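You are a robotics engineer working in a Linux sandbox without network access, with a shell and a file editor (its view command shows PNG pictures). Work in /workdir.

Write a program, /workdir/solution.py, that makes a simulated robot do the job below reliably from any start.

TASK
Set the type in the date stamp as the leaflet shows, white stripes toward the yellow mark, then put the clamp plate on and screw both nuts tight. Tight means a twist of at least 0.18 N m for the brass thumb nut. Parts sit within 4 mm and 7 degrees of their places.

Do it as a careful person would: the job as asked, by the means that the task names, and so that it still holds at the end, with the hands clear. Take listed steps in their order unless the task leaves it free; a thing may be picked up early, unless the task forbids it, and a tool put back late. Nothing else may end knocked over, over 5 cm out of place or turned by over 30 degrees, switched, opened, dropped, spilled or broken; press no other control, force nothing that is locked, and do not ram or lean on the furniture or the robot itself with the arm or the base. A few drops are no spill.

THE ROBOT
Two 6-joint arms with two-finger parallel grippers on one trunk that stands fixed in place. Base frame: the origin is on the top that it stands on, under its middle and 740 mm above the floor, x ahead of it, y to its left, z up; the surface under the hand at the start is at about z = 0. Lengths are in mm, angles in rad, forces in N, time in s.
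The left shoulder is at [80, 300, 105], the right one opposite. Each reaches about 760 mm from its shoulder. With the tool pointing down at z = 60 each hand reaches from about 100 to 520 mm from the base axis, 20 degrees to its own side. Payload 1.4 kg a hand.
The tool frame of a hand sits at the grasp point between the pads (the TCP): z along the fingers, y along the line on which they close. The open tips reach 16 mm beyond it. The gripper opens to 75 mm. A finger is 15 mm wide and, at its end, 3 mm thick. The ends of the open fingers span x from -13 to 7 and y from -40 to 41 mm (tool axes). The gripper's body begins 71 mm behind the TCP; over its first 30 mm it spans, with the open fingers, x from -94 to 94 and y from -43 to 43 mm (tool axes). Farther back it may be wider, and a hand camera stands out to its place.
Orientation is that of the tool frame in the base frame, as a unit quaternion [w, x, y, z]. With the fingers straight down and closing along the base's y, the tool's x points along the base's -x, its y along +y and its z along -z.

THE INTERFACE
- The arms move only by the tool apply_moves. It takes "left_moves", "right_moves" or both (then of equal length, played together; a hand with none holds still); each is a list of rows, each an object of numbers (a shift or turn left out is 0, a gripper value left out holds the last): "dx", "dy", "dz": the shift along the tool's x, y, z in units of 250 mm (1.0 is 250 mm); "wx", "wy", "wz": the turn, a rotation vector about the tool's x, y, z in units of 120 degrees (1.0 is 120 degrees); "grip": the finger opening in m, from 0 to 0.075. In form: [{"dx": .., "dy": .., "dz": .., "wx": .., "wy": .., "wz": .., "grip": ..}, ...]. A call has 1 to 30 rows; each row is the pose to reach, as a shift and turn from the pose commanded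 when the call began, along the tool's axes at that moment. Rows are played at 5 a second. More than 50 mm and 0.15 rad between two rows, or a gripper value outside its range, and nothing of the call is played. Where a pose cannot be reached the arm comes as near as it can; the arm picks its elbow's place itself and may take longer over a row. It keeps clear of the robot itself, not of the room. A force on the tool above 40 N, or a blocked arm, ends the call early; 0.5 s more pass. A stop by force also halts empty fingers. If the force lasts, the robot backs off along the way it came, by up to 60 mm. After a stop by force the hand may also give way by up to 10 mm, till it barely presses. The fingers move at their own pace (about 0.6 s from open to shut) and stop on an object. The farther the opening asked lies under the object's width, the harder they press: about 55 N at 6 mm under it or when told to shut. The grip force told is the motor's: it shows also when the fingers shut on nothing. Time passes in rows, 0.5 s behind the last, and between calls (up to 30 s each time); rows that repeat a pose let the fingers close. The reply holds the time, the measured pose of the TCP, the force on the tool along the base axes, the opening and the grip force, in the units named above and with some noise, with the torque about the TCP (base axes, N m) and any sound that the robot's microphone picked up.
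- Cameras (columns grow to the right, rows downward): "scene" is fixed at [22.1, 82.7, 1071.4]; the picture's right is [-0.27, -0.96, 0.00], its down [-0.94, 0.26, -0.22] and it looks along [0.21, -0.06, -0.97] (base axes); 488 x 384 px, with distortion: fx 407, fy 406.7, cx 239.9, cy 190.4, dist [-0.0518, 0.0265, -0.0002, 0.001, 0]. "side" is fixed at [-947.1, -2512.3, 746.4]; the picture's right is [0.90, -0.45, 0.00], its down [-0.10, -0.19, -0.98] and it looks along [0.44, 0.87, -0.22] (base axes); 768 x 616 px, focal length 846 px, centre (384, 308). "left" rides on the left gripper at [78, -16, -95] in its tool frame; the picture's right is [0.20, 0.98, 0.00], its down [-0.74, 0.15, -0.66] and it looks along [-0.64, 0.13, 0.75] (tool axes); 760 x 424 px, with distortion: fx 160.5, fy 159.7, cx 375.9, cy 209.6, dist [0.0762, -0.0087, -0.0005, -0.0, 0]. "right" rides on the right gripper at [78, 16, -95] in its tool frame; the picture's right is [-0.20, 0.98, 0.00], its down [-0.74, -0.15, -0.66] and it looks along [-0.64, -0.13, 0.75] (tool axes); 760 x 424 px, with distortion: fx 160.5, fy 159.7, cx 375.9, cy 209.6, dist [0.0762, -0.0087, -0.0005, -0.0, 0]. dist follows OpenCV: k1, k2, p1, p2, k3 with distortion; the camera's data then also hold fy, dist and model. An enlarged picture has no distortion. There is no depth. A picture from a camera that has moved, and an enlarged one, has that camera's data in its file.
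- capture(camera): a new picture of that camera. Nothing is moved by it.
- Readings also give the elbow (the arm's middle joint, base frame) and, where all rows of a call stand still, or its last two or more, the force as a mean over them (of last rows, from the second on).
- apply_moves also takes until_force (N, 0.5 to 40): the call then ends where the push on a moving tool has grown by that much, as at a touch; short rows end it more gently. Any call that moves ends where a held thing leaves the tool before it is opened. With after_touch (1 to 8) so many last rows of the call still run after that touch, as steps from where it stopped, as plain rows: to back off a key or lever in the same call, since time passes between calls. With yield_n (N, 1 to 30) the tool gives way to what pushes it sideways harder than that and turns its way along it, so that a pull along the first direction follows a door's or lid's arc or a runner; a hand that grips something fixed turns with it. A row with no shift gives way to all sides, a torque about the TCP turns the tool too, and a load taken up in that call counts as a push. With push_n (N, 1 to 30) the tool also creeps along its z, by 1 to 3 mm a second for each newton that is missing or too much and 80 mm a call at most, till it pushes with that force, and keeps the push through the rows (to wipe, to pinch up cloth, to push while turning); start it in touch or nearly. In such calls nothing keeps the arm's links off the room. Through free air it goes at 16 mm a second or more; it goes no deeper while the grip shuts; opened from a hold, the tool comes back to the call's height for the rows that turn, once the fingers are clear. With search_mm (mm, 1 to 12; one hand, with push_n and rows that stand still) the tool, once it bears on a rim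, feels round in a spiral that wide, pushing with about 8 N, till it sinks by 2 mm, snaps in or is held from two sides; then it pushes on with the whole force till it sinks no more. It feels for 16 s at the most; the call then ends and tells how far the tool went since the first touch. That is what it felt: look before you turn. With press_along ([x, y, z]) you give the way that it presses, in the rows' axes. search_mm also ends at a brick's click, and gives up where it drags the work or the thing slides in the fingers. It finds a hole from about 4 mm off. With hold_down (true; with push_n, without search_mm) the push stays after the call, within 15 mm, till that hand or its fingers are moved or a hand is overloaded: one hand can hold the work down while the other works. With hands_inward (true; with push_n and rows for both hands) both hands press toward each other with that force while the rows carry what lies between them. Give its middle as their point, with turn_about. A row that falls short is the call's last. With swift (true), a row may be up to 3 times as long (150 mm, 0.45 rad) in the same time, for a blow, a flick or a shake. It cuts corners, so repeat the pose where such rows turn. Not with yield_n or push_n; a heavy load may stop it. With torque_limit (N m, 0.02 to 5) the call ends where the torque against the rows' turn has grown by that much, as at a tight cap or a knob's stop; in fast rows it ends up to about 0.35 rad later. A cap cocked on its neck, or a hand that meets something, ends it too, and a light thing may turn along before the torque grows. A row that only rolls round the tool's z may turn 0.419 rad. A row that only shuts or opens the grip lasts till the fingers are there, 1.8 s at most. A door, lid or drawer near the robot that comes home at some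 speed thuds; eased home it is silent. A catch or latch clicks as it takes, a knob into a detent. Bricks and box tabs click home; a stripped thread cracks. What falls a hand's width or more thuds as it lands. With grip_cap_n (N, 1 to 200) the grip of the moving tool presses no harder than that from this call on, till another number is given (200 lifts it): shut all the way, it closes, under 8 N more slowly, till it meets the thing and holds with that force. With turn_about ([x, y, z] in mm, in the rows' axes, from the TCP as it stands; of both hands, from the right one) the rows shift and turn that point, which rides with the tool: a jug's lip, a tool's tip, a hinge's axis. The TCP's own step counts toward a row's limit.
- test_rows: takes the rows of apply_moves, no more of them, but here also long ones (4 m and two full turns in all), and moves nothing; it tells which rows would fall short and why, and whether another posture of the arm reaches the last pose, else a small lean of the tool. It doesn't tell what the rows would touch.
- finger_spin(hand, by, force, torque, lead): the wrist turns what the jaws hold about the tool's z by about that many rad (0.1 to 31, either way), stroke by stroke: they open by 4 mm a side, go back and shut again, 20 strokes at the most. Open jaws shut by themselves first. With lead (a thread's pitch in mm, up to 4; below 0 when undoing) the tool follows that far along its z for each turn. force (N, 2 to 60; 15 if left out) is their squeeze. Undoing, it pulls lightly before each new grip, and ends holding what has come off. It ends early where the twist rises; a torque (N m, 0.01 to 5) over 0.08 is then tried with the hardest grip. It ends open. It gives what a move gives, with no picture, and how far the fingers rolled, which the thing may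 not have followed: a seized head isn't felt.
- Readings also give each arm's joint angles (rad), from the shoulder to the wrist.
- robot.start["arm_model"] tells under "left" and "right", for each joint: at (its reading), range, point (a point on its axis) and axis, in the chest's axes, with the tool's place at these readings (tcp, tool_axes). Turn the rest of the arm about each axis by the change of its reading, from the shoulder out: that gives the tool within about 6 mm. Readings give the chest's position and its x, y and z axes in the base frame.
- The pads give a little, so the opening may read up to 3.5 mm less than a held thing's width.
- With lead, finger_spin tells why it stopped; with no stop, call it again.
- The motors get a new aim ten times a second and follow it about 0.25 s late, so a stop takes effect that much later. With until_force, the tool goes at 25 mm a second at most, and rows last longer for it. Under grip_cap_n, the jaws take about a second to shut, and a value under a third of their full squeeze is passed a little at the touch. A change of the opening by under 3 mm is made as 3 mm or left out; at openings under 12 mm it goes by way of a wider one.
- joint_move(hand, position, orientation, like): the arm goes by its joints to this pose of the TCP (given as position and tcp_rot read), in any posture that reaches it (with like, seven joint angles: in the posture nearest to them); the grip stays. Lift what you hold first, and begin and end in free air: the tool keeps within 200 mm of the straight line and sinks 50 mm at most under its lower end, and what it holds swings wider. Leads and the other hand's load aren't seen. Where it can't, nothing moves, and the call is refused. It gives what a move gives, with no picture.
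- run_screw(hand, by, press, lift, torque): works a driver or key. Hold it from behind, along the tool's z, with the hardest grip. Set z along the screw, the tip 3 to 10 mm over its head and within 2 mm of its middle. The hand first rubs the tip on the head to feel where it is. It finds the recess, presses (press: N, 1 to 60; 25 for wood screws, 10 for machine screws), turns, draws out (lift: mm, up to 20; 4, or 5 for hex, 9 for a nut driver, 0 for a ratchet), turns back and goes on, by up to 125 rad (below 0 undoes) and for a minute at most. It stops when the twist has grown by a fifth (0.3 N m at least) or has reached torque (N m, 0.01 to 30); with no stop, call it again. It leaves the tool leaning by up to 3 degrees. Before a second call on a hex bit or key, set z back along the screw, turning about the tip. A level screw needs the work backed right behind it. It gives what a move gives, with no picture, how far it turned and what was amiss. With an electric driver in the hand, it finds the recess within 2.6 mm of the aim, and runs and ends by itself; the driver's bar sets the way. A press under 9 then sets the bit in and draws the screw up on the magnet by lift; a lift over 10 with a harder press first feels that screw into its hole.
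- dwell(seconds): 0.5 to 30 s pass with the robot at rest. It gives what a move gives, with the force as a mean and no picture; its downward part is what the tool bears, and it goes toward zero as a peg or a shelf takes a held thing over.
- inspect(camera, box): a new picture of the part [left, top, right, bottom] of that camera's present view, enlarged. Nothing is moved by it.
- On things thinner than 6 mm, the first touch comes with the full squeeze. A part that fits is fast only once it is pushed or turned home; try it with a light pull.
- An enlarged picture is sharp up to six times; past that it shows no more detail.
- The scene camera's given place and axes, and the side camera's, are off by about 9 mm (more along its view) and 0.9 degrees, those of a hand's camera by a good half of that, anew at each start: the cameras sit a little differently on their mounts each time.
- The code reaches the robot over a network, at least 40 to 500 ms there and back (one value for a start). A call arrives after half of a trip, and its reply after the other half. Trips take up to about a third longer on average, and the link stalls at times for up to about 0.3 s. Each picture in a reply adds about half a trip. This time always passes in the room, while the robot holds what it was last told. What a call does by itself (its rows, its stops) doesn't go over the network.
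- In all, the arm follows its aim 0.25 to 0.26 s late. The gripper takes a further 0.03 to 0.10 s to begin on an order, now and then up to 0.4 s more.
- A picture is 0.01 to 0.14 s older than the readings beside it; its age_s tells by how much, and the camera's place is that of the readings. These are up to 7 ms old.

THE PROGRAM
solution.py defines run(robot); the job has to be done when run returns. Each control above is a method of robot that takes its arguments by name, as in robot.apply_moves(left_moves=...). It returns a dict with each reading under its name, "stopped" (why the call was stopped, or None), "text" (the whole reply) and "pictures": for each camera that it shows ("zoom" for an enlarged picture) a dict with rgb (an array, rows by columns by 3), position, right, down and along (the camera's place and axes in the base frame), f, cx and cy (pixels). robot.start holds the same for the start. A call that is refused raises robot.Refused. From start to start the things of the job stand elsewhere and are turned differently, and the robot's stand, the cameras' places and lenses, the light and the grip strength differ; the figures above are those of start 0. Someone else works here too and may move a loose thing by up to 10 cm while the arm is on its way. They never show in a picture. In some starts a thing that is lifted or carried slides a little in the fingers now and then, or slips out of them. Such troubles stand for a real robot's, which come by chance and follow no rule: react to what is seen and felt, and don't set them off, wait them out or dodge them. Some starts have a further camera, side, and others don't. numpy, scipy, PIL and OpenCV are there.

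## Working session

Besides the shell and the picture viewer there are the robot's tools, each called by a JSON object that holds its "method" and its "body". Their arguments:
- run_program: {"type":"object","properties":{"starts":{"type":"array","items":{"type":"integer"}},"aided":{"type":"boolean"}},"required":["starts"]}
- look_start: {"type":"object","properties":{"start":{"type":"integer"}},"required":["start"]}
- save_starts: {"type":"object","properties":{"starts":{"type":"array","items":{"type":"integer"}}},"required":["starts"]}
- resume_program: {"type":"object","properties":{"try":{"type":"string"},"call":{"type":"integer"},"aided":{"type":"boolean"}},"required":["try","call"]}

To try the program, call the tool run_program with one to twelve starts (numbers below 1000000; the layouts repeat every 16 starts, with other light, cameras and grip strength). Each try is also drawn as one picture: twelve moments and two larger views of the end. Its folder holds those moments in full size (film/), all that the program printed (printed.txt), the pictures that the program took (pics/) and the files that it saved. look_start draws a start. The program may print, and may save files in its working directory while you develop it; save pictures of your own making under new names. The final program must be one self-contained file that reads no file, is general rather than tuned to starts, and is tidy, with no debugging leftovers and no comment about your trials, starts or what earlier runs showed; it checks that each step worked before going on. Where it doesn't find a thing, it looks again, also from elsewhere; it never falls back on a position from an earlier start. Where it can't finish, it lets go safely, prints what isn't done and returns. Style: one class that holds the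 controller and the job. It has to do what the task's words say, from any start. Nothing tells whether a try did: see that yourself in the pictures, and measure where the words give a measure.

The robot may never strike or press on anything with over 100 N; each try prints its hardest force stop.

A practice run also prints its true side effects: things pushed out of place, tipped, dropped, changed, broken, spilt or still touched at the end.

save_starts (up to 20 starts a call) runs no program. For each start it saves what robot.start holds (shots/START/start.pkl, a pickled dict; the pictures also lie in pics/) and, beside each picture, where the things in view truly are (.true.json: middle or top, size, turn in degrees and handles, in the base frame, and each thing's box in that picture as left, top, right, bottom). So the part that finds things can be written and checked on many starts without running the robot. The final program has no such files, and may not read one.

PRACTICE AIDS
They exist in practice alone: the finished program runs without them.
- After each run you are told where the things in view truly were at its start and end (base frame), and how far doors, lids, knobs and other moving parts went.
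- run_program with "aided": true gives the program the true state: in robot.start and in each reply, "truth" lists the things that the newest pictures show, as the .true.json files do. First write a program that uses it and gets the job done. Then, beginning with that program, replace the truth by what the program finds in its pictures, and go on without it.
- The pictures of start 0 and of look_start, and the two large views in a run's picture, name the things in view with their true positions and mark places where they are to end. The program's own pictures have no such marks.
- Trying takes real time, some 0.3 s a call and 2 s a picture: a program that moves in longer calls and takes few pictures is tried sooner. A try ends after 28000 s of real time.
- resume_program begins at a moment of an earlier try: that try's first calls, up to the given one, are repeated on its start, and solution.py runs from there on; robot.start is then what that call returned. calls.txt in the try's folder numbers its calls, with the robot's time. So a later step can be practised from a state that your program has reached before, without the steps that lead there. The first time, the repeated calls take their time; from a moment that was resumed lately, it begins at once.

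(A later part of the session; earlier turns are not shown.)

```bash
cd /workdir && cat src/b_see.py
```

```text
class DateStampJob:
    """The controller (estimating, seeing, moving, planning) and the job that is done with it."""

    def __init__(self, robot):
        self.robot = robot
        self.random = np.random.default_rng(0)
        self.covariance = np.zeros((0, 0))
        self.nodes = []
        self.lenses = robot.start["pictures"]
        place = self.given_pose(self.lenses["scene"])
        self.cameras = {"scene": self.add_node("scene camera", None, place, 12, 0.013)}
        self.arms = [self.add_arm("left", 1), self.add_arm("right", -1)]
        self.holder = self.add_part("holder", holder_shape(), [])
        self.blocks = []
        for colour, y in ROWS.items():
            ends = dict(zip(BLOCK_LENGTHS, np.cumsum(list(BLOCK_LENGTHS.values()))))
            for name in SETTING_ORDER:
                length = BLOCK_LENGTHS[name]
                place = pose((ends[name] - length / 2 - max(ends.values()) / 2, y, SLOT_FLOOR))
                self.blocks.append(self.add_part(f"{colour} {name} block",
                                                 block_shape(colour, length), [place]))
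        self.plate = self.add_part("clamp plate", plate_shape(), [pose(HOLDER_TOP * Z)])
        studs = [pose((x, 0, HOLDER_TOP + PLATE_THICKNESS)) for x in (-STUD_X, STUD_X)]
        self.nuts = [self.add_part(f"nut {k}", nut_shape(), studs) for k in (1, 2)]
        self.parts = [self.holder, *self.blocks, self.plate, *self.nuts]
        # Fixed obstacles: bounding planes and the distance to keep from them.
        self.fixtures = {"pole foot": (solid(POLE_FOOT), 6), "pole": (solid(POLE), 10)}
        for arm in self.arms:
            plate = carry(arm.base, box((-37, 37), (-101, 101), (-105, -93)))
            self.fixtures[arm.name + " plate"] = (solid(plate), 3)
        self.leaflet = None
        self.table = None
        self.tight = []

    # ------------------------------------------------------------------------- estimating

    def add_state(self, deviations):
        known = len(self.covariance)
        self.covariance = np.pad(self.covariance, (0, len(deviations)))
        self.covariance[known:, known:] = np.diag(np.square(deviations))
        return slice(known, known + len(deviations))

    def add_node(self, name, parent, local, shift_error, turn_error):
        """A frame whose pose on its parent (a part, an arm, or None for the base) is estimated."""
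        state = self.add_state(np.repeat([shift_error, turn_error], 3))
        node = Record(name=name, parent=parent, local=local, state=state)
        self.nodes.append(node)
        return node

    def add_part(self, name, shape, places):
        part = self.add_node(name, None, SAME, 1, 1)
        vars(part).update(shape=shape, places=places, known=False, facing=0, failures=[])
        return part

    def add_arm(self, name, side):
        ranges = np.delete(self.robot.start["arm_model"][name]["range"], 2, 0)
        lowest, highest = np.sort((ranges.T - JOINT_ZERO) * JOINT_SIGNS[name], 0)
        lowest[2] = -1.08    # the elbow stays bent
        arm = Record(name=name, side=side, base=pose((60, 300 * side, 105)), lowest=lowest,
                     highest=highest, offset=np.zeros(6), drift=np.zeros(6),
                     offsets=self.add_state([0.03] * 6), drifts=self.add_state([0.004] * 6),
                     lag=JOINT_LAG.copy(), rising=np.ones(6, int), held=None, astray=True)
        self.read(arm, self.robot.start)
        arm.command = arm.reading
        arm.pictured = (arm.reading, arm.rising)
        arm.mount = pose((77.8, -16.1 * side, -95.1))
        along = unit(np.array([-0.643, 0.1335 * side, 0.7543]))
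        right = unit(np.cross(along, Z))
        arm.mount[:3, :3] = np.c_[right, np.cross(along, right), along]
        self.cameras[name] = self.add_node(name + " camera", arm, arm.mount, 4.5, 0.007)
        return arm

    def read(self, arm, reply):
        tool = pose(reply[arm.name + "_position"])
        tool[:3, :3] = Rotation.from_quat(np.roll(reply[arm.name + "_tcp_rot"], -1)).as_matrix()
        arm.reading = arm_joints(arm.base, tool)
        arm.gap, arm.angles = reply[arm.name + "_finger_gap"], reply[arm.name + "_joint angles"]
        arm.twist = reply[arm.name + "_moment"][2]

    @staticmethod
    def posture(arm):
        """The true joint angles as far as they are known."""
        return arm.reading + arm.offset + arm.drift

    def where(self, node):
        """The pose of a part, a camera or an arm's tool in the base frame."""
        if node is None:
            return SAME
        if hasattr(node, "reading"):
            return arm_frames(node.base, self.posture(node))[-1]
        return self.where(node.parent) @ node.local

    def sensitivity(self, node):
        """How that pose changes with the filter's state."""
        result = np.zeros((6, len(self.covariance)))
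        if hasattr(node, "reading"):
            *frames, tool = arm_frames(node.base, self.posture(node))
            result[:, node.offsets] = result[:, node.drifts] = np.transpose(
                [adjoint(inv(frame) @ tool)[:, 3:] @ axis for frame, (_, axis) in zip(frames, LINKS)])
        elif node is not None:
            result = adjoint(node.local) @ self.sensitivity(node.parent)
            if node.state is not None:
                result[:, node.state] += np.eye(6)
        return result

    def expectation(self, part, camera):
        """A part's pose as seen from a camera, with its sensitivity and its covariance."""
        seen = inv(self.where(camera)) @ self.where(part)
        slope = self.sensitivity(part) - adjoint(seen) @ self.sensitivity(camera)
        return seen, slope, slope @ self.covariance @ slope.T

    def loosen(self, part, deviations, forget=False):
        """Add doubt to a part's pose: shifts and turns along and about its parent's axes."""
        if forget:
            self.covariance[part.state] = 0
            self.covariance[:, part.state] = 0
        axes = np.kron(np.eye(2), part.local[:3, :3])
        self.covariance[part.state, part.state] += axes.T @ np.diag(np.square(deviations)) @ axes

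    def attach(self, part, parent, place, deviations):
        """Note that a part now rides on `parent`, at about this pose in the base frame."""
        part.parent, part.local, part.known = parent, inv(self.where(parent)) @ place, True
        self.loosen(part, deviations, forget=True)

    def relabel(self, part, twin):
        """Describe a part by a frame in which it looks the same."""
        part.local = part.local @ twin
        self.covariance[part.state] = adjoint(twin) @ self.covariance[part.state]
        self.covariance[:, part.state] = self.covariance[:, part.state] @ adjoint(twin).T

    def absorb(self, part, camera, fit):
        """The iterated Kalman update with a fitted outline."""
        total = np.zeros(len(self.covariance))
        for _ in range(3):
            seen, slope, spread = self.expectation(part, camera)
            gain = self.covariance @ slope.T @ inv(np.eye(6) + fit.information @ spread)
            step = gain @ (fit.information @ (between(seen, fit.seen) + slope @ total) + fit.pull) - total
            total += step
            for node in self.nodes:
                node.local = moved(node.local, step[node.state])
            for arm in self.arms:
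                arm.offset, arm.drift = arm.offset + step[arm.offsets], arm.drift + step[arm.drifts]
        self.covariance -= gain @ fit.information @ slope @ self.covariance
        self.covariance = (self.covariance + self.covariance.T) / 2

    def age(self, arm):
        """Sag and backlash change with the posture and with the way that each joint last went."""
        reading, rising = arm.pictured
        travel = norm(arm.reading - reading)
        kept = np.exp(-travel)
        arm.drift = kept * arm.drift
        self.covariance[arm.drifts] *= kept
        self.covariance[:, arm.drifts] *= kept
        self.covariance[arm.drifts, arm.drifts] += np.diag(
            0.004 ** 2 * (1 - kept ** 2 + (rising != arm.rising)) + min(travel + 0.0005, 0.0015) ** 2)
        arm.pictured = (arm.reading, arm.rising)

    # ----------------------------------------------------------------------------- seeing

    @staticmethod
    def given_pose(picture):
        result = pose(picture["position"])
        axes = np.c_[picture["right"], picture["down"], picture["along"]]
        result[:3, :3] = Rotation.from_matrix(axes).as_matrix()
        return result

    def lens_pixels(self, name, points):
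        """Where points in a camera's frame lie in its plain, distorted picture."""
        lens = self.lenses[name]
        matrix = np.array([[lens["f"], 0, lens["cx"]], [0, lens.get("fy", lens["f"]), lens["cy"]], Z])
        rays = np.c_[np.clip(points[:, :2] / np.maximum(points[:, 2:], 1), -2, 2), np.ones(len(points))]
        return cv2.projectPoints(rays, np.zeros(3), np.zeros(3), matrix,
                                 np.array(lens.get("dist", [0] * 5), float))[0][:, 0]

    def photo(self, name, points=None, border=0, corner=None):
        """An undistorted picture: of all in view, enlarged round some points, or of one corner."""
        camera = self.cameras[name]
        size = np.array(self.lenses[name]["rgb"].shape[1::-1])
        low, high = np.zeros(2), size
        if corner is not None:
            low = 0.44 * size * corner
            high = low + 0.56 * size
        if points is not None:
            points = np.vstack([points + step for step in np.r_[np.eye(3), -np.eye(3)] * border])
            pixels = np.clip(self.lens_pixels(name, carry(inv(self.where(camera)), points)), 0, size)
            half = size * np.clip((np.ptp(pixels, axis=0) / size).max(), 1 / 6, 1) / 2
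            middle = np.clip((pixels.min(0) + pixels.max(0)) / 2, half, size - half)
            low, high = middle - half, middle + half
        reply = self.robot.inspect(camera=name, box=[int(v) for v in (*low, *high)])
        picture = reply["pictures"]["zoom"]
        arm = camera.parent
        if arm is not None:
            arm.reading = arm_joints(arm.base, self.given_pose(picture) @ inv(arm.mount))
            self.age(arm)
        rgb = cv2.GaussianBlur(picture["rgb"].astype(np.float32), (0, 0), 0.7)
        return Record(name=name, camera=camera, rgb=rgb, f=picture["f"],
                      level=np.percentile(rgb.mean(2), 65), size=np.array(rgb.shape[1::-1]),
                      centre=np.array([picture["cx"], picture["cy"]]))

    @staticmethod
    def pixels(view, points):
        return points[..., :2] / np.maximum(points[..., 2:], 1) * view.f + view.centre

    @staticmethod
    def sample(image, pixels):
        grid = pixels.reshape(len(pixels), -1, 2).astype(np.float32)
        values = cv2.remap(image, grid, None, cv2.INTER_LINEAR, borderMode=cv2.BORDER_REPLICATE)
        return values.reshape(pixels.shape[:-1] + image.shape[2:])

    def ground(self, view, pixel, height):
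        """The point at that height in the base frame which a pixel shows."""
        camera = self.where(view.camera)
        ray = camera[:3, :3] @ np.r_[(pixel - view.centre) / view.f, 1]
        return camera[:3, 3] + ray * (height - camera[2, 3]) / min(ray[2], -1e-3)

    def behind_robot(self, camera, points, margin=0):
        """Which points a camera can't see for the arms, its own fingers or the pole."""
        eye = self.where(camera)[:3, 3]
        rays, lengths = unit(points - eye), norm(points - eye, axis=1)
        hidden = np.zeros(len(points), bool)
        for name in ("pole", "pole foot"):
            hidden |= entry(self.fixtures[name][0], eye, points, margin) < 1
        for arm in self.arms:
            centres, radii = self.spheres(arm, self.posture(arm), arm.gap)
            if camera.parent is arm:
                keep = (norm(centres - eye, axis=1) > radii + 55) & (radii > 20)
                centres, radii = centres[keep], radii[keep]
                to_tool = inv(self.where(arm))
                for side, sections in itertools.product((-1, 1), (FINGER[:3], FINGER[2:])):
                    planes = solid(finger_points(sections, side, arm.gap))
                    hidden |= entry(planes @ to_tool, eye, points, 1.2) < 1
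            along = rays @ (centres - eye).T
            near = ((centres - eye) ** 2).sum(1) - along ** 2 < (radii + margin) ** 2
            hidden |= (near & (along > 0) & (along < lengths[:, None])).any(1)
        return hidden

    def hidden(self, part, camera, points):
        """Which points are covered, or stand against something of the part's own colour."""
        if part.name == "fingertips":
            return np.zeros(len(points), bool)
        eye = self.where(camera)[:3, 3]
        hidden = self.behind_robot(camera, points)
        if "leaflet" in self.fixtures:
            hidden |= entry(self.fixtures["leaflet"][0], eye, points) < 1
        for other in self.parts:
            if other.known and other is not (self.holder if part.name == "stud" else part):
                to_other = inv(self.where(other))
                limit = np.inf if other.shape.colour == part.shape.colour else 1
                margin = -2 if other is self.holder and part is self.plate else 0.8
                for planes in other.shape.solids:
                    hidden |= entry(planes @ to_other, eye, points, margin) < limit
        return hidden

    def outline(self, part, view, seen):
        """The points of a part's outline that a picture should show if it has this pose."""
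        shape, eye = part.shape, inv(seen)[:, 3]
        keep = (shape.face @ eye > 0) != (shape.other_face @ eye > 0)
        point, kind = shape.point[keep], shape.kind[keep]
        across = np.cross(unit(point - eye[:3]), shape.stride[keep])
        out = unit(across) * np.sign((across * shape.outward[keep]).sum(1))[:, None]
        point = point + shape.rounding * out
        probe = point + 0.7 * out
        free = np.all([entry(planes, eye[:3], probe) == np.inf for planes in shape.solids], 0)
        in_camera = carry(seen, point)
        pixel = self.pixels(view, in_camera)
        keep = ((free | (kind != shape.colour)) & (in_camera[:, 2] > 15)
                & (pixel > 4).all(1) & (pixel < view.size - 5).all(1))
        scale = view.f / np.maximum(in_camera[:, 2], 1)
        weight = np.minimum(norm(across, axis=1) * scale / 4, 1)
        whole = weight[free | (kind != shape.colour)].sum()
        keep[keep] = ~self.hidden(part, view.camera, carry(self.where(view.camera) @ seen, probe[keep]))
        normal = (out @ seen[:3, :3].T)[keep, :2]
        scale = scale[keep] / norm(normal, axis=1)
        slope = np.c_[out, np.cross(point, out)][keep] * scale[:, None]
        if shape.colour == "brass":
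            slope[:, 5] = 0
        return Record(pixel=pixel[keep], normal=unit(normal), slope=slope, scale=scale,
                      kind=kind[keep], weight=weight[keep], share=weight[keep].sum() / whole)

    def edge_scores(self, view, outline, reach):
< truncated lines 281-395 >
...are about as large as a block or a nut and lie near the table."""
        mask = tints(view.rgb, view.level)[colour].astype(np.uint8)
        eye = self.where(view.camera)[:3, 3]
        join = 2 * int(1.5 * view.f / norm(eye - self.ground(view, view.size / 2, 12)) + 1) + 1
        mask = cv2.morphologyEx(mask, cv2.MORPH_CLOSE, np.ones((join, join), np.uint8))
        found = []
        for contour in cv2.findContours(mask, cv2.RETR_EXTERNAL, cv2.CHAIN_APPROX_SIMPLE)[0]:
            rim = cv2.convexHull(contour)[:, 0].astype(float)
            middle = (rim.min(0) + rim.max(0)) / 2
            spot = self.ground(view, middle, 12)
            scale = view.f / carry(inv(self.where(view.camera)), [spot])[0, 2]
            area = (cv2.contourArea(contour) + cv2.arcLength(contour, True) / 2) / scale ** 2
            in_reach = min(norm((spot - arm.base[:3, 3])[:2]) for arm in self.arms) < 830 and spot[0] > -130
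            printed = entry(self.fixtures["leaflet"][0], eye, spot[None], -8)[0] < 1
            if 70 < area < 6000 and in_reach and not printed:
                found.append(Record(rim=rim, middle=middle, spot=spot, scale=scale))
        return found

    def guesses(self, view, blob, parts):
        """Which of these parts, resting how, would look like the blob: (misfit, part, pose), best first."""
        fan = ring(1, 0)[:, :2]
        extent = (blob.rim @ fan.T).max(0) + 0.5
        to_camera = inv(self.where(view.camera))
        result = []
        for part in parts:
            shape = part.shape
            for rest in shape.rests:
                places = spins(48) @ rest
                height = carry(rest, [shape.centre])[0, 2]
                places[:, :2, 3] += self.ground(view, blob.middle, height)[:2]
                pixels = self.pixels(view, carry(to_camera @ places, shape.corners))
                excess = extent - (pixels @ fan.T).max(1) - shape.rounding * blob.scale
                shift = excess @ fan * 2 / len(fan)
                excess -= shift @ fan.T
                excess -= np.clip(excess.mean(1, keepdims=True), -1.5, 1.5)
                misfit = excess.std(1) / blob.scale + abs(excess.mean(1)) / blob.scale / 2
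                best = misfit.argmin()
                places[best, :3, 3] += (self.ground(view, blob.middle + shift[best], height)
                                        - self.ground(view, blob.middle, height))
                result.append((misfit[best] + 0.8 * (rest[2, 2] < 0.9), part, places[best]))
        return sorted(result, key=lambda guess: guess[0])

    def try_guess(self, part, view, place, error):
        """Fit a part that is supposed to rest at about this place."""
        seen = inv(self.where(view.camera)) @ place
        slope = adjoint(seen) @ self.sensitivity(view.camera)
        axes = np.kron(np.eye(2), place[:3, :3])
        spread = axes.T @ np.diag(np.square([error, error, 0.5, 0.01, 0.01, error / part.shape.radius])) @ axes
        ray = np.r_[unit(inv(seen)[:3, 3]), 0, 0, 0]
        doubt = slope @ self.covariance @ slope.T
        spread[3:, 3:] += doubt[3:, 3:]
        return self.fit(part, view, seen, spread + 2 * np.outer(ray, ray) * np.trace(doubt[:3, :3]))

    def accept_guess(self, part, view, place, fit):
        """Take over a fit that was made from a guess: the part was moved if it isn't where it was."""
        seen, _, spread = self.expectation(part, view.camera)
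        twin = min(spins(2), key=lambda twin: norm(between(seen, fit.seen @ twin)[3:]))
        if part in self.nuts:
            twin = twin @ pose(turn=between(fit.seen @ twin, seen)[5] * Z)
        fit.seen, turn = fit.seen @ twin, adjoint(twin)
        fit.information, fit.pull = turn @ fit.information @ turn.T, turn @ fit.pull
        offset = between(seen, fit.seen)
        doubt = spread + inv(fit.information + np.diag(np.repeat([0.01, 30], 3)))
        if not part.known or offset @ inv(doubt) @ offset > 25:
            for other in self.loose():
                if norm(self.where(other)[:3, 3] - place[:3, 3]) < 12:
                    other.known = False
            self.attach(part, None, place @ twin, (40, 40, 0.4, 0.004, 0.004, 0.3))
            part.facing = 0
        self.absorb(part, view.camera, fit)
        self.read_mark(part, view)

    def loose(self):
        return [part for part in self.parts if part.known and part.parent is None]

    def whole(self, view, blob, colour):
        """Whether a blob is neither cut by the picture's border nor partly covered."""
        rim = blob.rim + 2.5 * blob.scale * unit(blob.rim - blob.middle + 1e-6)
        if (rim < 1).any() or (rim > view.size - 2).any():
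            return False
        points = np.array([self.ground(view, pixel, 6) for pixel in rim])
        eye = self.where(view.camera)[:3, 3]
        covered = any((entry(part.shape.solids[0] @ inv(self.where(part)), eye, points, -3) < 1).any()
                      for part in self.parts if part.known and part.shape.colour != colour)
        margin = 16 if view.name == "scene" else 3
        return not covered and not self.behind_robot(view.camera, points, margin).any()

    def identify(self, view, blob, colour):
        """Make out which part a blob of an enlarged picture is, and take its pose; gives the part."""
        parts = [p for p in self.parts if p.shape.colour == colour and (p.parent is None or not p.known)]
        if colour == "brass":
            parts = sorted(parts, key=lambda p: norm(self.where(p)[:3, 3] - blob.spot) if p.known else 45)[:1]
        trials = []
        for misfit, part, place in self.guesses(view, blob, parts)[:3] * self.whole(view, blob, colour):
            fit = self.try_guess(part, view, place, 1.5) if misfit < 2.5 else None
            if self.convincing(fit) and fit.share > 0.55 and fit.support > 0.75:
                trials.append((fit.support - 0.1 * misfit, part, place, fit))
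        if not trials:
            return None
        _, part, place, fit = max(trials, key=lambda trial: trial[0])
        self.accept_guess(part, view, place, fit)
        return part

    def scan(self, view, template, cell, yaws):
        """The places on the table at which a template of greyness and darkness matches best."""
        xs, ys = np.arange(-400, 1150, cell), np.arange(-950, 1000, cell)
        floor = np.stack(np.meshgrid(xs, ys, [0.0], indexing="ij"), -1)[:, :, 0]
        layers = {}
        for z in sorted({0, *template[:, 2]}):
            points = (floor + z * Z).reshape(-1, 3)
            in_camera = carry(inv(self.where(view.camera)), points)
            pixels = self.pixels(view, in_camera)
            shown = (in_camera[:, 2] > 20) & (pixels > 0).all(1) & (pixels < view.size - 1).all(1)
            shown[shown] = ~self.behind_robot(view.camera, points[shown], 10)
            rgb = np.log(self.sample(view.rgb, pixels.reshape(len(xs), -1, 2)) + 8)
            looks = np.stack([rgb[..., 2] - rgb[..., 0], -rgb.mean(2)], -1)
            shown = shown.reshape(looks.shape[:2])
            if z == 0:
                table = np.median(looks[shown & (norm(floor[..., :2] - (280, 50), axis=2) < 320)], axis=0)
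            grey, dark = np.moveaxis(np.clip((looks - table - (0.08, 0.45)) / (0.06, 0.25), -1, 1), -1, 0)
            layers[z] = np.stack([np.minimum(grey, -dark), dark]).astype(np.float32) * shown
        rim = int(np.ceil(norm(template[:, :2], axis=1).max() / cell))
        total = np.zeros((len(yaws), len(xs) - 2 * rim, len(ys) - 2 * rim), np.float32)
        for sums, yaw in zip(total, yaws):
            cells = rim + np.rint(carry(pose(turn=yaw * Z), template[:, :3])[:, :2] / cell).astype(int)
            for (i, j), (z, *weights) in zip(cells, template[:, 2:]):
                for layer, weight in zip(layers[z], weights):
                    if weight:
                        sums += np.float32(weight) * layer[i:i + sums.shape[0], j:j + sums.shape[1]]
        found, apart = [], int(50 / cell)
        for _ in range(4):
            k, i, j = np.unravel_index(total.argmax(), total.shape)
            found.append((total[k, i, j] / abs(template[:, 3:]).sum(),
                          pose((xs[i + rim], ys[j + rim], 0), yaws[k] * Z)))
            total[:, max(i - apart, 0):i + apart, max(j - apart, 0):j + apart] = -np.inf
        return found

    def find_leaflet(self, view):
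        """Find the leaflet, which stands with its back to a wall; tells how well it matched."""
        score, place = self.scan(view, leaflet_template(), 10, np.radians(np.arange(-210, 31, 3)))[0]
        if self.leaflet is None or score > self.leaflet.score:
            self.leaflet = Record(score=score, seen=inv(self.where(view.camera)) @ place)
        return self.leaflet.score

    def map_room(self):
        """Fence off the leaflet, the wall behind it, and all that is well to the side of the things."""
        place = self.where(self.cameras["scene"]) @ self.leaflet.seen
        self.fixtures["leaflet"] = (solid(LEAFLET) @ inv(place), 12)
        self.fixtures["wall"] = (np.array([[0, -1, 0, 100]]) @ inv(place), 12)
        points = np.vstack([carry(place, box((-190, 190), [-100], [0])), [0, 0, 0],
                            *(arm.base[:3, 3] for arm in self.arms),
                            *(carry(self.where(part), part.shape.corners) for part in self.loose())])
        self.table = solid(np.vstack([points * (1, 1, 0) + z * Z for z in (-900, 900)]))
        for name, way in (("left side", -place[:3, 0]), ("right side", place[:3, 0])):
            self.fixtures[name] = (np.r_[-way, (points @ way).max() + 150][None], 5)

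    def discover(self, name):
        """Take a closer look at all that a camera shows and that isn't accounted for."""
        view = self.photo(name)
        for part, weights in ((self.plate, (0, 1)), (self.holder, (1, 0))):
            if not part.known:
                template = slab_template(part.shape.top, weights)
                for score, place in self.scan(view, template, 5, np.radians(np.arange(0, 180, 4))):
                    if score > 0.42 and not part.known:
                        close = self.photo(name, carry(place, part.shape.corners), 25)
                        fit = self.try_guess(part, close, place, 4)
                        if self.convincing(fit) and fit.share > 0.45 and fit.support > 0.72:
                            self.accept_guess(part, close, place, fit)
        corners = [(0, 0), (0, 1), (1, 0), (1, 1)] if name == "scene" else []
        for corner in [None, *corners]:
            if all(part.known for part in self.blocks + self.nuts):
                break
            view = view if corner is None else self.photo(name, corner=corner)
            for blob, colour in self.strangers(view):
                if self.whole(view, blob, colour):
                    self.notice(self.photo(name, blob.spot[None], 50))

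    def strangers(self, view):
        """The blobs of a picture where no part of their colour (nor the yellow mark) is known to be."""
        for colour in ("red", "blue", "brass"):
            for blob in self.blobs(view, colour):
                eye = self.where(view.camera)[:3, 3]
                if all(entry(part.shape.bounds @ inv(self.where(part)), eye, blob.spot[None], 2)[0] == np.inf
                       for part in self.parts if part.known
                       and (part.shape.colour == colour or (part is self.holder and colour == "brass"))):
                    yield blob, colour

    def notice(self, view):
        for blob, colour in self.strangers(view):
            self.identify(view, blob, colour)

    def register(self, name):
        """Line a camera up roughly, by the shift that brings most of its blobs onto known parts."""
        view = self.photo(name)
        pairs = [(part, blob) for colour in ("red", "blue", "brass") for blob in self.blobs(view, colour)
                 for part in self.loose() if part.shape.colour == colour and blob.scale > 0.35
                 and norm((blob.spot - self.where(part)[:3, 3])[:2]) < 75 and self.whole(view, blob, colour)]
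        if not pairs:
            return
        centres = np.array([carry(self.where(part), [part.shape.centre])[0] for part, _ in pairs])
        shifts = np.array([self.ground(view, blob.middle, centre[2]) for (_, blob), centre in zip(pairs, centres)])
        shifts -= centres
        agree = norm(shifts[:, None] - shifts, axis=2) < 8 + 0.08 * norm(centres[:, None] - centres, axis=2)
        for k in np.flatnonzero(agree[np.argmax(agree.sum(1) - norm(shifts, axis=1) / 40)]):
            part, blob = pairs[k]
            seen, _, spread = self.expectation(part, view.camera)
            centre = carry(seen, [part.shape.centre])[0]
            ray = unit(np.r_[(blob.middle - view.centre) / view.f, 1])
            step = np.r_[seen[:3, :3].T @ (ray * (ray @ centre) - centre), 0, 0, 0]
            across = np.pad(np.eye(3) - np.outer(ray @ seen[:3, :3], ray @ seen[:3, :3]), (0, 3))
            if step @ inv(spread + 16 * np.eye(6)) @ step < 14:
                self.absorb(part, view.camera, Record(seen=moved(seen, step), information=across / 16, pull=0))

    def close_up(self, name, part, border=10):
        doubt = np.trace(self.expectation(part, self.cameras[name])[2][:3, :3]) ** 0.5
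        return self.photo(name, carry(self.where(part), part.shape.corners), border + 2 * doubt)

    def look(self, name, part):
        """Picture a part and refine its pose; tells whether it was made out."""
        view = self.close_up(name, part)
        colour = part.shape.colour
        if part.parent is None and colour in ("red", "blue", "brass"):
            for blob in sorted(self.blobs(view, colour),
                               key=lambda blob: norm(blob.spot - self.where(part)[:3, 3]))[:2]:
                if self.identify(view, blob, colour) is part:
                    return True
        return part.known and self.track(part, view)

    def find_fingertips(self, arm):
        """The fingertips in a hand's picture show how its camera sits."""
        tips = Record(name="fingertips", parent=arm, local=SAME, state=None, shape=fingertip_shape(arm.gap))
        return self.track(tips, self.close_up(arm.name, tips, 0))

    def spheres(self, arm, joints, gap):
        """Centres and radii of spheres that cover an arm from hand to foot, for one posture or many."""
        frames = arm_frames(arm.base, joints)
        hand = hand_spheres(arm.side, gap)
        links = [(frames[6], hand),
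                 (frames[3], np.array([(WRIST, 0, 8, 40), (WRIST, 0, -20, 34), (0, 0, 0, 40)])),
                 (frames[2], np.array([(x, 0, 60, 36) for x in (50, 95, 140, 185)] + [(15, 0, 35, 48)])),
                 (frames[1], np.array([(0, 0, 255, 50)] + [(0, 0, z, 36) for z in (200, 150, 100, 50, 0)])),
                 (frames[0], np.array([(0, 0, -62, 40)]))]
        return (np.concatenate([carry(frame, balls[:, :3]) for frame, balls in links], -2),
                np.concatenate([balls[:, 3] for _, balls in links]))
```

```bash
cd /workdir && sed -n 278,400p src/b_see.py
```

```text
                      kind=kind[keep], weight=weight[keep], share=weight[keep].sum() / whole)

    def edge_scores(self, view, outline, reach):
        """Along each outline point's normal: how clear an edge is at each pixel, and its exact place."""
        steps = np.arange(-reach - 3, reach + 4)
        normal = outline.normal[:, None, None]
        grid = (outline.pixel[:, None, None] + normal * steps[:, None, None]
                + normal[..., ::-1] * [1, -1] * np.array([[-2], [0], [2]]))
        profile = self.sample(view.rgb, grid).mean(2)
        drop = (profile[:, :-4] + profile[:, 1:-3] - profile[:, 3:-1] - profile[:, 4:]) / (2 * view.level)
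        inside = tints(profile[:, :-6], view.level)
        strength = np.zeros(drop.shape[:2])
        allowed = np.ones((len(drop), 2 * reach + 1), bool)
        for kind, (mix, clear) in EDGE_KINDS.items():
            rows = outline.kind == kind
            strength[rows] = drop[rows] @ mix / clear
            if kind == "rim":
                strength[rows] = np.hypot(strength[rows], drop[rows] @ (-0.9, 0, 1.1) / 0.05)
            if kind == "crease":
                strength[rows] = abs(strength[rows])
            if kind in inside:
                allowed[rows] = inside[kind][rows]
        before, here, after = strength[:, :-2], strength[:, 1:-1], strength[:, 2:]
        peak = allowed & (here >= before) & (here > after) & (here > 0.35)
        exact = steps[3:-3] + 0.5 * (before - after) / np.minimum(before - 2 * here + after, -1e-9)
        return np.where(peak, here / (here + 0.7), 0).astype(np.float32), np.where(peak, exact, 0)

    def rough_fit(self, part, view, seen, spread):
        """Search the likely poses for the one whose outline meets most edges."""
        outline = self.outline(part, view, seen)
        if len(outline.pixel) < 12:
            return seen
        wander = np.sqrt(((outline.slope @ spread) * outline.slope).sum(1).mean())
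        reach = int(np.clip(4 * wander + 4, 8, 110))
        scores = self.edge_scores(view, outline, reach)[0]
        weight = 60 * outline.weight / outline.weight.sum()
        mean, cover, firmness = np.zeros(6), 1.5 * spread, inv(spread)
        for blur in np.geomspace(max(wander / 2.5, 1.5), 1.2, 8):
            table = np.minimum(cv2.GaussianBlur(scores, (0, 1), blur) * 2.5 * blur, 0.8)
            steps = mean + self.random.normal(size=(700, 6)) @ np.linalg.cholesky(cover).T
            columns = np.clip(np.rint(steps @ outline.slope.T).astype(int) + reach, 0, 2 * reach)
            merit = table[np.arange(len(table)), columns] @ weight - (steps @ firmness * steps).sum(1) / 4
            best = steps[np.argsort(-merit)[:30]]
            mean, cover = best[:10].mean(0), 1.3 * np.cov(best.T) + 0.05 * cover
        return moved(seen, mean)

    def fit(self, part, view, expected, spread):
        """Fit a part's outline to a picture, near the pose expected; None if it doesn't show."""
        spread = spread + np.diag(np.repeat([0.3, 0.003], 3) ** 2)
        seen, firmness = self.rough_fit(part, view, expected, spread), inv(spread)
        for tolerance in (4, 2.5, 1.5, 1):
            outline = self.outline(part, view, seen)
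            if outline.weight.sum() < 8:
                return None
            scores, places = self.edge_scores(view, outline, 12)
            width = tolerance * np.hypot(0.7, 0.2 * outline.scale)
            best = (scores / (1 + (places / width[:, None] / 1.5) ** 4)).argmax(1)
            score, miss = (table[np.arange(len(best)), best] for table in (scores, places))
            trust = (score > 0) * outline.weight / (0.3 ** 2 + (0.15 * outline.scale) ** 2)
            trust *= min(1, 20 / outline.weight.sum())
            step = np.zeros(6)
            for _ in range(3):
                error = miss - outline.slope @ step
                weighted = outline.slope.T * trust / (1 + (error / width) ** 2) ** 2
                information = weighted @ outline.slope
                step = np.linalg.solve(information + firmness,
                                       weighted @ miss - firmness @ between(expected, seen))
            seen = moved(seen, step)
        error = miss - outline.slope @ step
        offset = between(expected, seen)
        return Record(seen=seen, information=information, pull=weighted @ error, share=outline.share,
                      support=np.average((score > 0) & (abs(error) < 1.5 * width),
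                                         weights=outline.weight * np.where(outline.kind == "crease", 0.1, 1)),
                      surprise=offset @ firmness @ offset, outline=outline)

    @staticmethod
    def convincing(fit):
        return fit is not None and fit.support > 0.62 and fit.share > 0.12 and fit.surprise < 30

    def track(self, part, view):
        """Refine a part's pose from a picture; tells whether it is where it was thought to be."""
        seen, _, spread = self.expectation(part, view.camera)
        fit = self.fit(part, view, seen, spread)
        if not self.convincing(fit):
            return False
        self.absorb(part, view.camera, fit)
        self.read_mark(part, view)
        return True

    def read_mark(self, part, view):
        """See on which long side the stripe or yellow mark is, and count that side as -y."""
        mark, place = part.shape.mark, self.where(part)
        if mark is None:
            return
        seen = inv(self.where(view.camera)) @ place
        eye = inv(seen)[:3, 3]
        side = np.sign(eye[1])
        heights = [mark.plain, *(mark.z + mark.height * np.linspace(-0.75, 0.75, 7))]
        points = np.array([box(np.linspace(-mark.half, mark.half, 15), [side * mark.y], [z]) for z in heights])
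        pixels = self.pixels(view, carry(seen, points))
        clear = ~self.hidden(part, view.camera, carry(place, points).reshape(-1, 3)).reshape(points.shape[:2])
        clear = (clear & (pixels > 2).all(2) & (pixels < view.size - 3).all(2)).all(0)
        if abs(eye[1]) < mark.y or clear.sum() < 7:
            return
        lengthwise = unit(pixels[-1, -1] - pixels[-1, 0])
        thickness = abs((pixels[-2, 7] - pixels[2, 7]) @ (lengthwise[::-1] * [1, -1]))
        lines = np.median(np.log(self.sample(view.rgb, pixels[:, clear]) + 8) @ mark.mix, axis=1)
        contrast = lines[1:].max() - lines[0]
        if contrast > 0.5 and thickness > 3:
            part.facing -= 2 * side
        elif contrast < 0.2 and thickness > 6 and abs(unit(eye)[1]) > 0.3:
            part.facing += side
        if part.facing < 0 and part.parent not in self.arms:
            part.facing *= -1
            self.relabel(part, pose(turn=np.pi * Z))

    def blobs(self, view, colour):
        """Patches of a colour that are about as large as a block or a nut and lie near the table."""
        mask = tints(view.rgb, view.level)[colour].astype(np.uint8)
        eye = self.where(view.camera)[:3, 3]
        join = 2 * int(1.5 * view.f / norm(eye - self.ground(view, view.size / 2, 12)) + 1) + 1
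        mask = cv2.morphologyEx(mask, cv2.MORPH_CLOSE, np.ones((join, join), np.uint8))
        found = []
```

```bash
cd /workdir && cat src/c_move.py
```

```text
    # ---------------------------------------------------------------------- keeping clear

    def room(self, centres, radii, spare=()):
        """How far groups of spheres stay from the fixtures and the parts, beyond the margins."""
        obstacles = list(self.fixtures.values())
        for part in self.parts:
            if part.known and part not in spare and part.parent not in self.arms:
                to_part = inv(self.where(part))
                obstacles += [(planes @ to_part, 2.0) for planes in part.shape.solids]
        points = np.c_[centres.reshape(-1, 3), np.ones(centres.size // 3)].T.astype(np.float32)
        room = np.min([(planes.astype(np.float32) @ points).max(0) - margin
                       for planes, margin in obstacles], 0)
        return (room.reshape(centres.shape[:-1]) - radii).min(-1)

    @staticmethod
    def apart(centres, radii, other_centres, other_radii):
        distances = norm(centres[..., :, None, :] - other_centres[..., None, :, :], axis=-1)
        return (distances - radii[:, None] - other_radii).min((-1, -2))

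    def partner(self, arm):
        return self.arms[arm is self.arms[0]]

    def clearance(self, arm, postures, gap, spare=(), loaded=True, alone=False):
        """The room round an arm and its load; `alone` supposes the other arm to make way."""
        centres, radii = self.spheres(arm, postures, gap)
        upper_arm = (centres[..., -7:, :], radii[-7:])
        large = np.flatnonzero(radii[:-13] > 10)
        room = self.apart(centres[..., large, :], radii[large], *upper_arm)
        centres, radii = centres[..., :-2, :], radii[:-2]
        if loaded and arm.held is not None:
            points = carry(arm_frames(arm.base, postures)[-1] @ arm.held.local, arm.held.shape.point[::6])
            room = np.minimum(room, self.apart(points, np.full(points.shape[-2], 4), *upper_arm))
            centres = np.concatenate([centres, points], -2)
            radii = np.r_[radii, np.ones(points.shape[-2])]
        other = self.partner(arm)
        others, other_radii = self.spheres(other, self.posture(other), other.gap)
        large = np.flatnonzero(other_radii > 10)[-2 if alone else 0:]
        room = np.minimum(room, self.apart(centres, radii, others[large], other_radii[large]) - 12)
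        floor = 0 if all(part.known for part in self.parts) else 35
        room = np.minimum(room, (centres[..., 2] - radii).min(-1) - floor)
        return np.minimum(room, self.room(centres, radii, spare))

    @staticmethod
    def leeway(arm, postures):
        """How far postures are from the joints' limits; negative where there is no posture."""
        readings = postures - arm.offset
        return np.nan_to_num(np.minimum(readings - arm.lowest, arm.highest - readings).min(-1), nan=-1)

    @staticmethod
    def subdivide(arm, postures, shift, turn):
        """Postures along a path that is straight in the joints, in steps no larger than given."""
        result = [postures[0]]
        for first, second in zip(postures, postures[1:]):
            tools = arm_frames(arm.base, np.linspace(first, second, 17))[-1]
            shifts = norm(np.diff(tools[:, :3, 3], axis=0), axis=1) / shift
            turns = norm(np.diff(tools[:, :3, :3], axis=0), axis=(1, 2)) / 2 ** 0.5 / turn
            way = np.r_[0, np.cumsum(np.maximum(shifts, turns) + 1e-6)]
            shares = np.interp(np.linspace(0, way[-1], int(way[-1]) + 2)[1:], way, np.linspace(0, 1, 17))
            result += list(first + shares[:, None] * (second - first))
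        return np.array(result)

    def route(self, arm, goal, gap):
        """Postures that lead to the goal with room to spare; None if no way is found."""
        start = self.posture(arm)
        ends = self.clearance(arm, np.array([start, goal]), gap)
        places = arm_frames(arm.base, np.array([start, goal]))[-1][:, :3, 3]

        def raised(posture, place, height):
            reach = norm((place - arm.base[:3, 3])[:2])
            return posture - height * np.array([0, 0.5 / reach, 0.5 / 280, -0.3 / 280, 0, 0])

        heights = [(0, 0), (0, 30), (30, 0), (30, 30), (60, 60), (100, 100)]
        best, least = None, np.inf
        for trial in range(300):
            rise, fall = heights[trial] if trial < len(heights) else self.random.uniform(0, 120, 2)
            path = [start, raised(start, places[0], rise), raised(goal, places[1], fall), goal]
            if trial >= len(heights):
                scatter = self.random.normal(size=6) * (0.3, 0.3, 0.3, 0.2, 0.2, 0.6) * min(trial / 60, 2)
                path.insert(2, (path[1] + path[2]) / 2 + scatter)
            path = np.array([path[0], *(b for a, b in zip(path, path[1:]) if norm(b - a) > 1e-6)])
            if len(path) > 2 and self.leeway(arm, path[1:-1]).min() < 0.03:
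                continue
            postures = self.subdivide(arm, path, 12, 0.08)
            tools = arm_frames(arm.base, postures)[-1][:, :3, 3]
            needed, wished = (np.minimum((ends[:, None] + rate * norm(tools - places[:, None], axis=2)).min(0),
                                         most) - 2 for rate, most in ((0.03, 6), (0.15, 14)))
            room = self.clearance(arm, postures, gap)
            if (room > needed).all() and (wished - room).max() < least:
                best, least = path[1:], (wished - room).max()
            if least < trial / 10:
                break
        return best

    # ----------------------------------------------------------------------------- moving

    def call(self, control, **arguments):
        """Use a control of the robot and take in its readings."""
        try:
            reply = getattr(self.robot, control)(**arguments)
        except self.robot.Refused as refusal:
            raise RuntimeError(f"{control} was refused: {refusal}") from refusal
        for arm in self.arms:
            self.read(arm, reply)
        return reply

    def play(self, arm, commands, gap=None, **options):
        """Command these joint readings, one a row; raises if the arm is stopped on the way."""
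        for first in range(0, len(commands), 22):
            tools = arm_frames(arm.base, np.array([arm.command, *commands[first:first + 22]]))[-1]
            steps = np.array([between(tools[0], tool) for tool in tools[1:]])
            steps /= np.repeat([250, np.radians(120)], 3)
            rows = [dict(zip(("dx", "dy", "dz", "wx", "wy", "wz"), step)) for step in steps.tolist()]
            if gap is not None:
                rows[0]["grip"] = min(float(gap), 75) / 1000
            reply = self.call("apply_moves", **{arm.name + "_moves": rows}, **options)
            arm.command = commands[first + len(rows) - 1]
            if reply["stopped"] or abs(arm.reading - arm.command).max() > 0.09 or "out of reach" in reply["text"]:
                arm.command, arm.astray = arm.reading, True
                if "torque_limit" in options:
                    return
                raise RuntimeError(f"the {arm.name} arm stopped short ({reply['stopped']})")

    def follow(self, arm, postures, gap=None, pace=38, free=True, **options):
        """Move through true postures. Each joint's command leads by what friction holds it back."""
        path = np.array([arm.reading, *(np.array(postures) - arm.offset - arm.drift)])
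        extreme = turning = arm.reading
        commands = [arm.command]
        for aim in self.subdivide(arm, path, pace, 0.125)[1:]:
            ahead = (aim - extreme) * (2 * arm.rising - 1)
            turns = ahead < -0.003
            arm.rising = arm.rising ^ turns
            turning = np.where(turns, extreme, turning)
            extreme = np.where(turns | (ahead > 0), aim, extreme)
            commands.append(aim - arm.lag[arm.rising, range(6)])
        self.play(arm, self.subdivide(arm, commands, 47, 0.142)[1:], gap, **options)
        if free and abs(arm.reading - aim).max() < 0.025:
            surprise = np.where(abs(aim - turning) > 0.006, arm.reading - aim, 0)
            arm.lag += 0.1 * surprise
            arm.lag[arm.rising, range(6)] += 0.15 * surprise

    def settle(self, arm, target, tolerance=0.7):
        """Nudge the joints that fall short of a pose nearby: they stick and slip."""
        for _ in range(4):
            miss = between(self.where(arm), target)
            if norm(miss * (1, 1, 0.3, 30, 30, 60)) < tolerance:
                return
            need = self.reach(arm, target) - self.posture(arm)
            back = need * (2 * arm.rising - 1) < 0
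            turns = back & (abs(need) > 0.0025)
            arm.rising = arm.rising ^ turns
            lead = np.where(turns, -0.7 * arm.lag[arm.rising, range(6)], arm.command - arm.reading)
            self.play(arm, [arm.reading + lead + need * (turns | ~back)])

    def reach(self, arm, tool):
        posture = arm_joints(arm.base, tool)
        if self.leeway(arm, posture).min() < 0.004:
            raise RuntimeError(f"a pose is out of the {arm.name} arm's reach")
        return posture

    def glide(self, arm, target, gap=None, pace=10, free=True):
        """Move the tool along a straight line."""
        here = self.where(arm)
        step = between(here, target)
        count = int(max(norm(step[:3]) / pace, norm(step[3:]) / 0.1)) + 1
        tools = np.array([moved(here, step * k / count) for k in range(1, count + 1)])
        self.follow(arm, self.reach(arm, tools), gap, 1.2 * pace, free)

    def rise(self, arm, height):
        """Lift the tool straight up; where its reach ends, the shoulder does the rest."""
        heights = np.linspace(0, height, int(height / 12) + 2)
        postures = [self.posture(arm)]
        for step in heights[1:]:
            posture = arm_joints(arm.base, pose(step * Z) @ self.where(arm))
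            if self.leeway(arm, posture) < 0.01:
                distance = norm((self.where(arm) - arm.base)[:2, 3])
                posture = postures[-1] - heights[1] / distance * np.eye(6)[1]
            postures.append(posture)
        self.follow(arm, postures[1:], pace=15, free=False)

    def grip(self, arm, gap):
        self.play(arm, [arm.command], gap)

    def regain(self, arm):
        """After a stop the commanded pose isn't known; a move by the joints sets it anew."""
        if arm.astray:
            tool = arm_frames(arm.base, arm.reading)[-1]
            self.call("joint_move", hand=arm.name, position=tool[:3, 3].tolist(), like=list(arm.angles),
                      orientation=np.roll(Rotation.from_matrix(tool[:3, :3]).as_quat(), 1).tolist())
            arm.command, arm.astray = arm_joints(arm.base, tool), False

    def make_way(self, arm, postures):
        """Move the other arm off if it is near these postures."""
        other = self.partner(arm)
        centres, radii = self.spheres(other, self.posture(other), other.gap)
        if self.apart(*self.spheres(arm, np.array(postures), 75), centres[:-2], radii[:-2]).min() < 40:
            self.park(other, away_from=postures)

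    def travel(self, arm, goal, gap=None):
        """Go to a posture, round all that is in the way; the other arm makes way if it has to."""
        self.regain(arm)
        width = max(arm.gap, gap or 0)
        self.make_way(arm, [goal])
        path = self.route(arm, goal, width)
        if path is None:
            self.park(self.partner(arm), away_from=self.subdivide(arm, [self.posture(arm), goal], 80, 1))
            path = self.route(arm, goal, width)
        if path is None:
            raise RuntimeError(f"no way is free for the {arm.name} arm")
        if len(path):
            self.follow(arm, [*np.repeat(path[:-1], 2, 0), path[-1]], gap)

    def park(self, arm, swing=0.0, away_from=()):
        """Fold an arm up, swung about that far inward, and clear of these postures of the other."""
        self.regain(arm)
        other = self.partner(arm)
        swings = np.outer(np.linspace(-1.5, 1.5, 21), np.eye(6)[0])
        postures = np.vstack([FOLDED + swings, RAISED + swings])
        merit = (5 * np.minimum(self.clearance(arm, postures, 75), 20)
                 - 15 * abs(postures[:, 0] + arm.side * swing) + 25 * postures[:, 2])
        centres, radii = self.spheres(arm, postures, 75)
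        for posture in away_from:
            distance = self.apart(centres[:, :-2], radii[:-2], *self.spheres(other, posture, 75))
            merit += 2 * np.minimum(distance, 60) / len(away_from)
        for goal in postures[np.argsort(-merit)[:4]]:
            if norm(goal - self.posture(arm)) < 0.1:
                return
            path = self.route(arm, goal, arm.gap)
            if path is not None:
                self.follow(arm, [*np.repeat(path[:-1], 2, 0), path[-1]])
                return

    # --------------------------------------------------------------------------- planning

    def grasp_costs(self, arm, part, places, grasps, seating=False):
        """What it costs to have each grasp on a part at each place, and at which of its twins."""
        twins = part.shape.twins
        tools = (places[:, None] @ twins)[:, :, None] @ np.array([grasp.tool for grasp in grasps])
        away = tools.copy()
        away[..., :3, 3] += 42 * (Z if seating else -tools[..., :3, 2])
        postures = arm_joints(arm.base, np.array([tools, away]))
        slack = 0.02 if part.parent is arm else 0
        leeway = self.leeway(arm, postures).min(0) + slack
        tilt = np.arccos(np.clip(-tools[..., 2, 2], -1, 1))
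        costs = np.full(tilt.shape, np.inf)
        widths = np.array([grasp.width for grasp in grasps])
        spare = [part, self.holder, self.plate] if seating and part not in self.blocks else [part]
        for width in set(widths):
            fit = (leeway > 0.04) & (tilt < 1.1) & (widths == width)
            if fit.any():
                room = self.clearance(arm, postures[:, fit], width + 8, spare, False, True).min(0) + 100 * slack
                costs[fit] = np.where(room > 0, 0.6 * np.exp(-room / 5) + 0.2 * (width > widths[0]), np.inf)
        if seating and part in self.nuts:
            costs += 0.4 * np.maximum(7 - np.isfinite(costs).sum(1, keepdims=True), 0)
        costs += (8 if seating else 0.8) * tilt ** 2 + 0.4 * np.exp(-np.maximum(leeway, 0) / 0.12)
        for name, failure in part.failures:
            near = norm((tools - failure)[..., :3, :] * (60, 60, 60, 1), axis=(-1, -2)) < 15
            costs += 0.7 * near * (name == arm.name)
        return costs.min(1), costs.argmin(1)

    def relay_places(self, part):
        """Poses on free stretches of the table where a part can be set down to be taken anew."""
        shape = part.shape
        spots = box(np.arange(-60, 640, 30), np.arange(-560, 560, 30), [15])
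        spots = spots[(np.c_[spots, np.ones(len(spots))] @ self.table.T).max(1) < -25]
        merit = np.minimum(self.room(spots[:, None], np.zeros(1), [part]), shape.radius + 40)
        for arm in self.arms:
            merit -= 0.08 * np.maximum(abs(norm((spots - arm.base[:3, 3])[:, :2], axis=1) - 320) - 80, 0)
        merit -= 0.03 * norm(spots - self.where(part)[:3, 3], axis=1)
        upright = part.parent is not None or self.where(part)[2, 2] > -0.5
        turns = spins(1 if part in self.nuts else 12)[:, None] @ np.array(shape.rests[:1 if upright else None])
        places = []
        for _ in range(9):
            spot = spots[merit.argmax()]
            merit[norm(spots - spot, axis=1) < 80] = -np.inf
            places += list(pose(spot * (1, 1, 0)) @ turns.reshape(-1, 4, 4))
        points = carry(np.array(places), shape.point[::4])
        inside = (points @ self.table[:, :3].T + self.table[:, 3]).max((1, 2)) < 0
        return np.array(places)[inside & (self.room(points, np.zeros(points.shape[1]), [part]) > 10)]

    def free_seats(self, part):
        """The poses on the holder that a part may take."""
        return [seat for seat in part.places
                if not any(other is not part and other.parent is self.holder and other.known
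                           and other.shape.colour == part.shape.colour
                           and norm((other.local - seat)[:3, 3]) < 8 for other in self.parts)]

    def twisted(self, part, angle):
        place = self.where(part)
        centre = carry(place, [part.shape.centre])[0]
        return pose(centre, angle * Z) @ pose(-centre) @ place

    def plan(self, part):
        """The next move toward a part's seat: an arm and a grasp or, once it is held, where it goes."""
        seats = self.free_seats(part)
        goals = self.where(self.holder) @ np.array(seats)
        grasps = part.shape.grasps
        holding = part.parent in self.arms
        # A block that stands free turns with the closing pads, so it may be taken a little askew.
        twists = np.array([0, -0.2, 0.2, -0.4, 0.4] if part in self.blocks and part.parent is None else [0])
        for relays in (False, True):
            places = self.relay_places(part) if relays else goals[:0]

            def table(arm, grasps):
                return [np.vstack(pair) for pair in zip(self.grasp_costs(arm, part, goals, grasps, True),
                                                        self.grasp_costs(arm, part, places, grasps))]

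            costs = np.hstack([table(arm, grasps)[0] for arm in self.arms])
            value = np.r_[np.zeros(len(goals)), np.full(len(places), np.inf)]
            for _ in range(4):
                onward = (costs + value[:, None]).min(0) + 1
                value[len(goals):] = (costs + onward).min(1)[len(goals):]
            if holding:
                own, twins = table(part.parent, [Record(tool=inv(part.local), width=part.parent.gap)])
                total, twins = own[:, 0] + value + 1, twins[:, 0]
            else:
                starts = np.array([self.twisted(part, twist) for twist in twists])
                own, twins = np.concatenate([self.grasp_costs(arm, part, starts, grasps)
                                             for arm in self.arms], -1)
                total, twins = (own + onward + 4 * abs(twists)[:, None]).ravel(), twins.ravel()
            best = total.argmin()
            if total[best] < (np.inf if relays else 2.4):
                twin = part.shape.twins[int(twins[best])]
                if holding:
                    return Record(seated=best < len(goals), place=[*seats, *places][best] @ twin)
                grasp = grasps[best % len(grasps)]
                twist, arm = divmod(best // len(grasps), 2)
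                return Record(arm=self.arms[arm], width=grasp.width,
                              tool=inv(self.where(part)) @ starts[twist] @ twin @ grasp.tool)
        return None

    def viewpoint(self, arms, parts, weights):
        """An arm and a posture from which its camera sees many of the parts, and their marks."""
        places = np.array([self.where(part) for part in parts])
        targets = np.array([carry(place, [part.shape.centre])[0] for place, part in zip(places, parts)])
        best = Record(merit=-np.inf)
        for arm in arms:
            postures = self.random.uniform((-1.7, -0.7, -0.9, 0, -0.5, -1.9), (1.7, 1.1, 1.0, 1.5, 0.5, 1.9), (9000, 6))
            tools = arm_frames(arm.base, postures)[-1]
            keep = (abs(tools[:, 2, 3] - 150) < 55) & (tools[:, 2, 2] < -0.75) & (self.leeway(arm, postures) > 0.06)
            postures, tools = postures[keep], tools[keep]
            cameras = tools @ self.cameras[arm.name].local
            seen = carry(inv(cameras), targets)
            distance = norm(seen, axis=2)
            across, down = np.moveaxis(seen[..., :2] / np.maximum(seen[..., 2:], 1), -1, 0)
            visible = (abs(across) < 1.2) & (down > -0.85) & (down < -0.25) & (distance < 420)
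            eyes = np.moveaxis(carry(inv(places), cameras[:, :3, 3]), 0, 1)
            worth = np.where([part.shape.mark is not None for part in parts],
                             np.clip(abs(eyes[..., 1]) / distance ** 2 * 800 - 0.8, 0.1, 1), 0.5)
            merit = (visible * worth) @ weights - 0.15 * norm(postures - self.posture(arm), axis=1)
            for k in np.argsort(-merit)[:60]:
                if merit[k] > best.merit and self.clearance(arm, postures[k], 75, alone=True) > 25:
                    best = Record(merit=merit[k], arm=arm, posture=postures[k],
                                  parts=[parts[i] for i in np.argsort(-worth[k] * weights) if visible[k, i]])
        if best.merit == -np.inf:
            raise RuntimeError("there is no place to look from")
        return best
```

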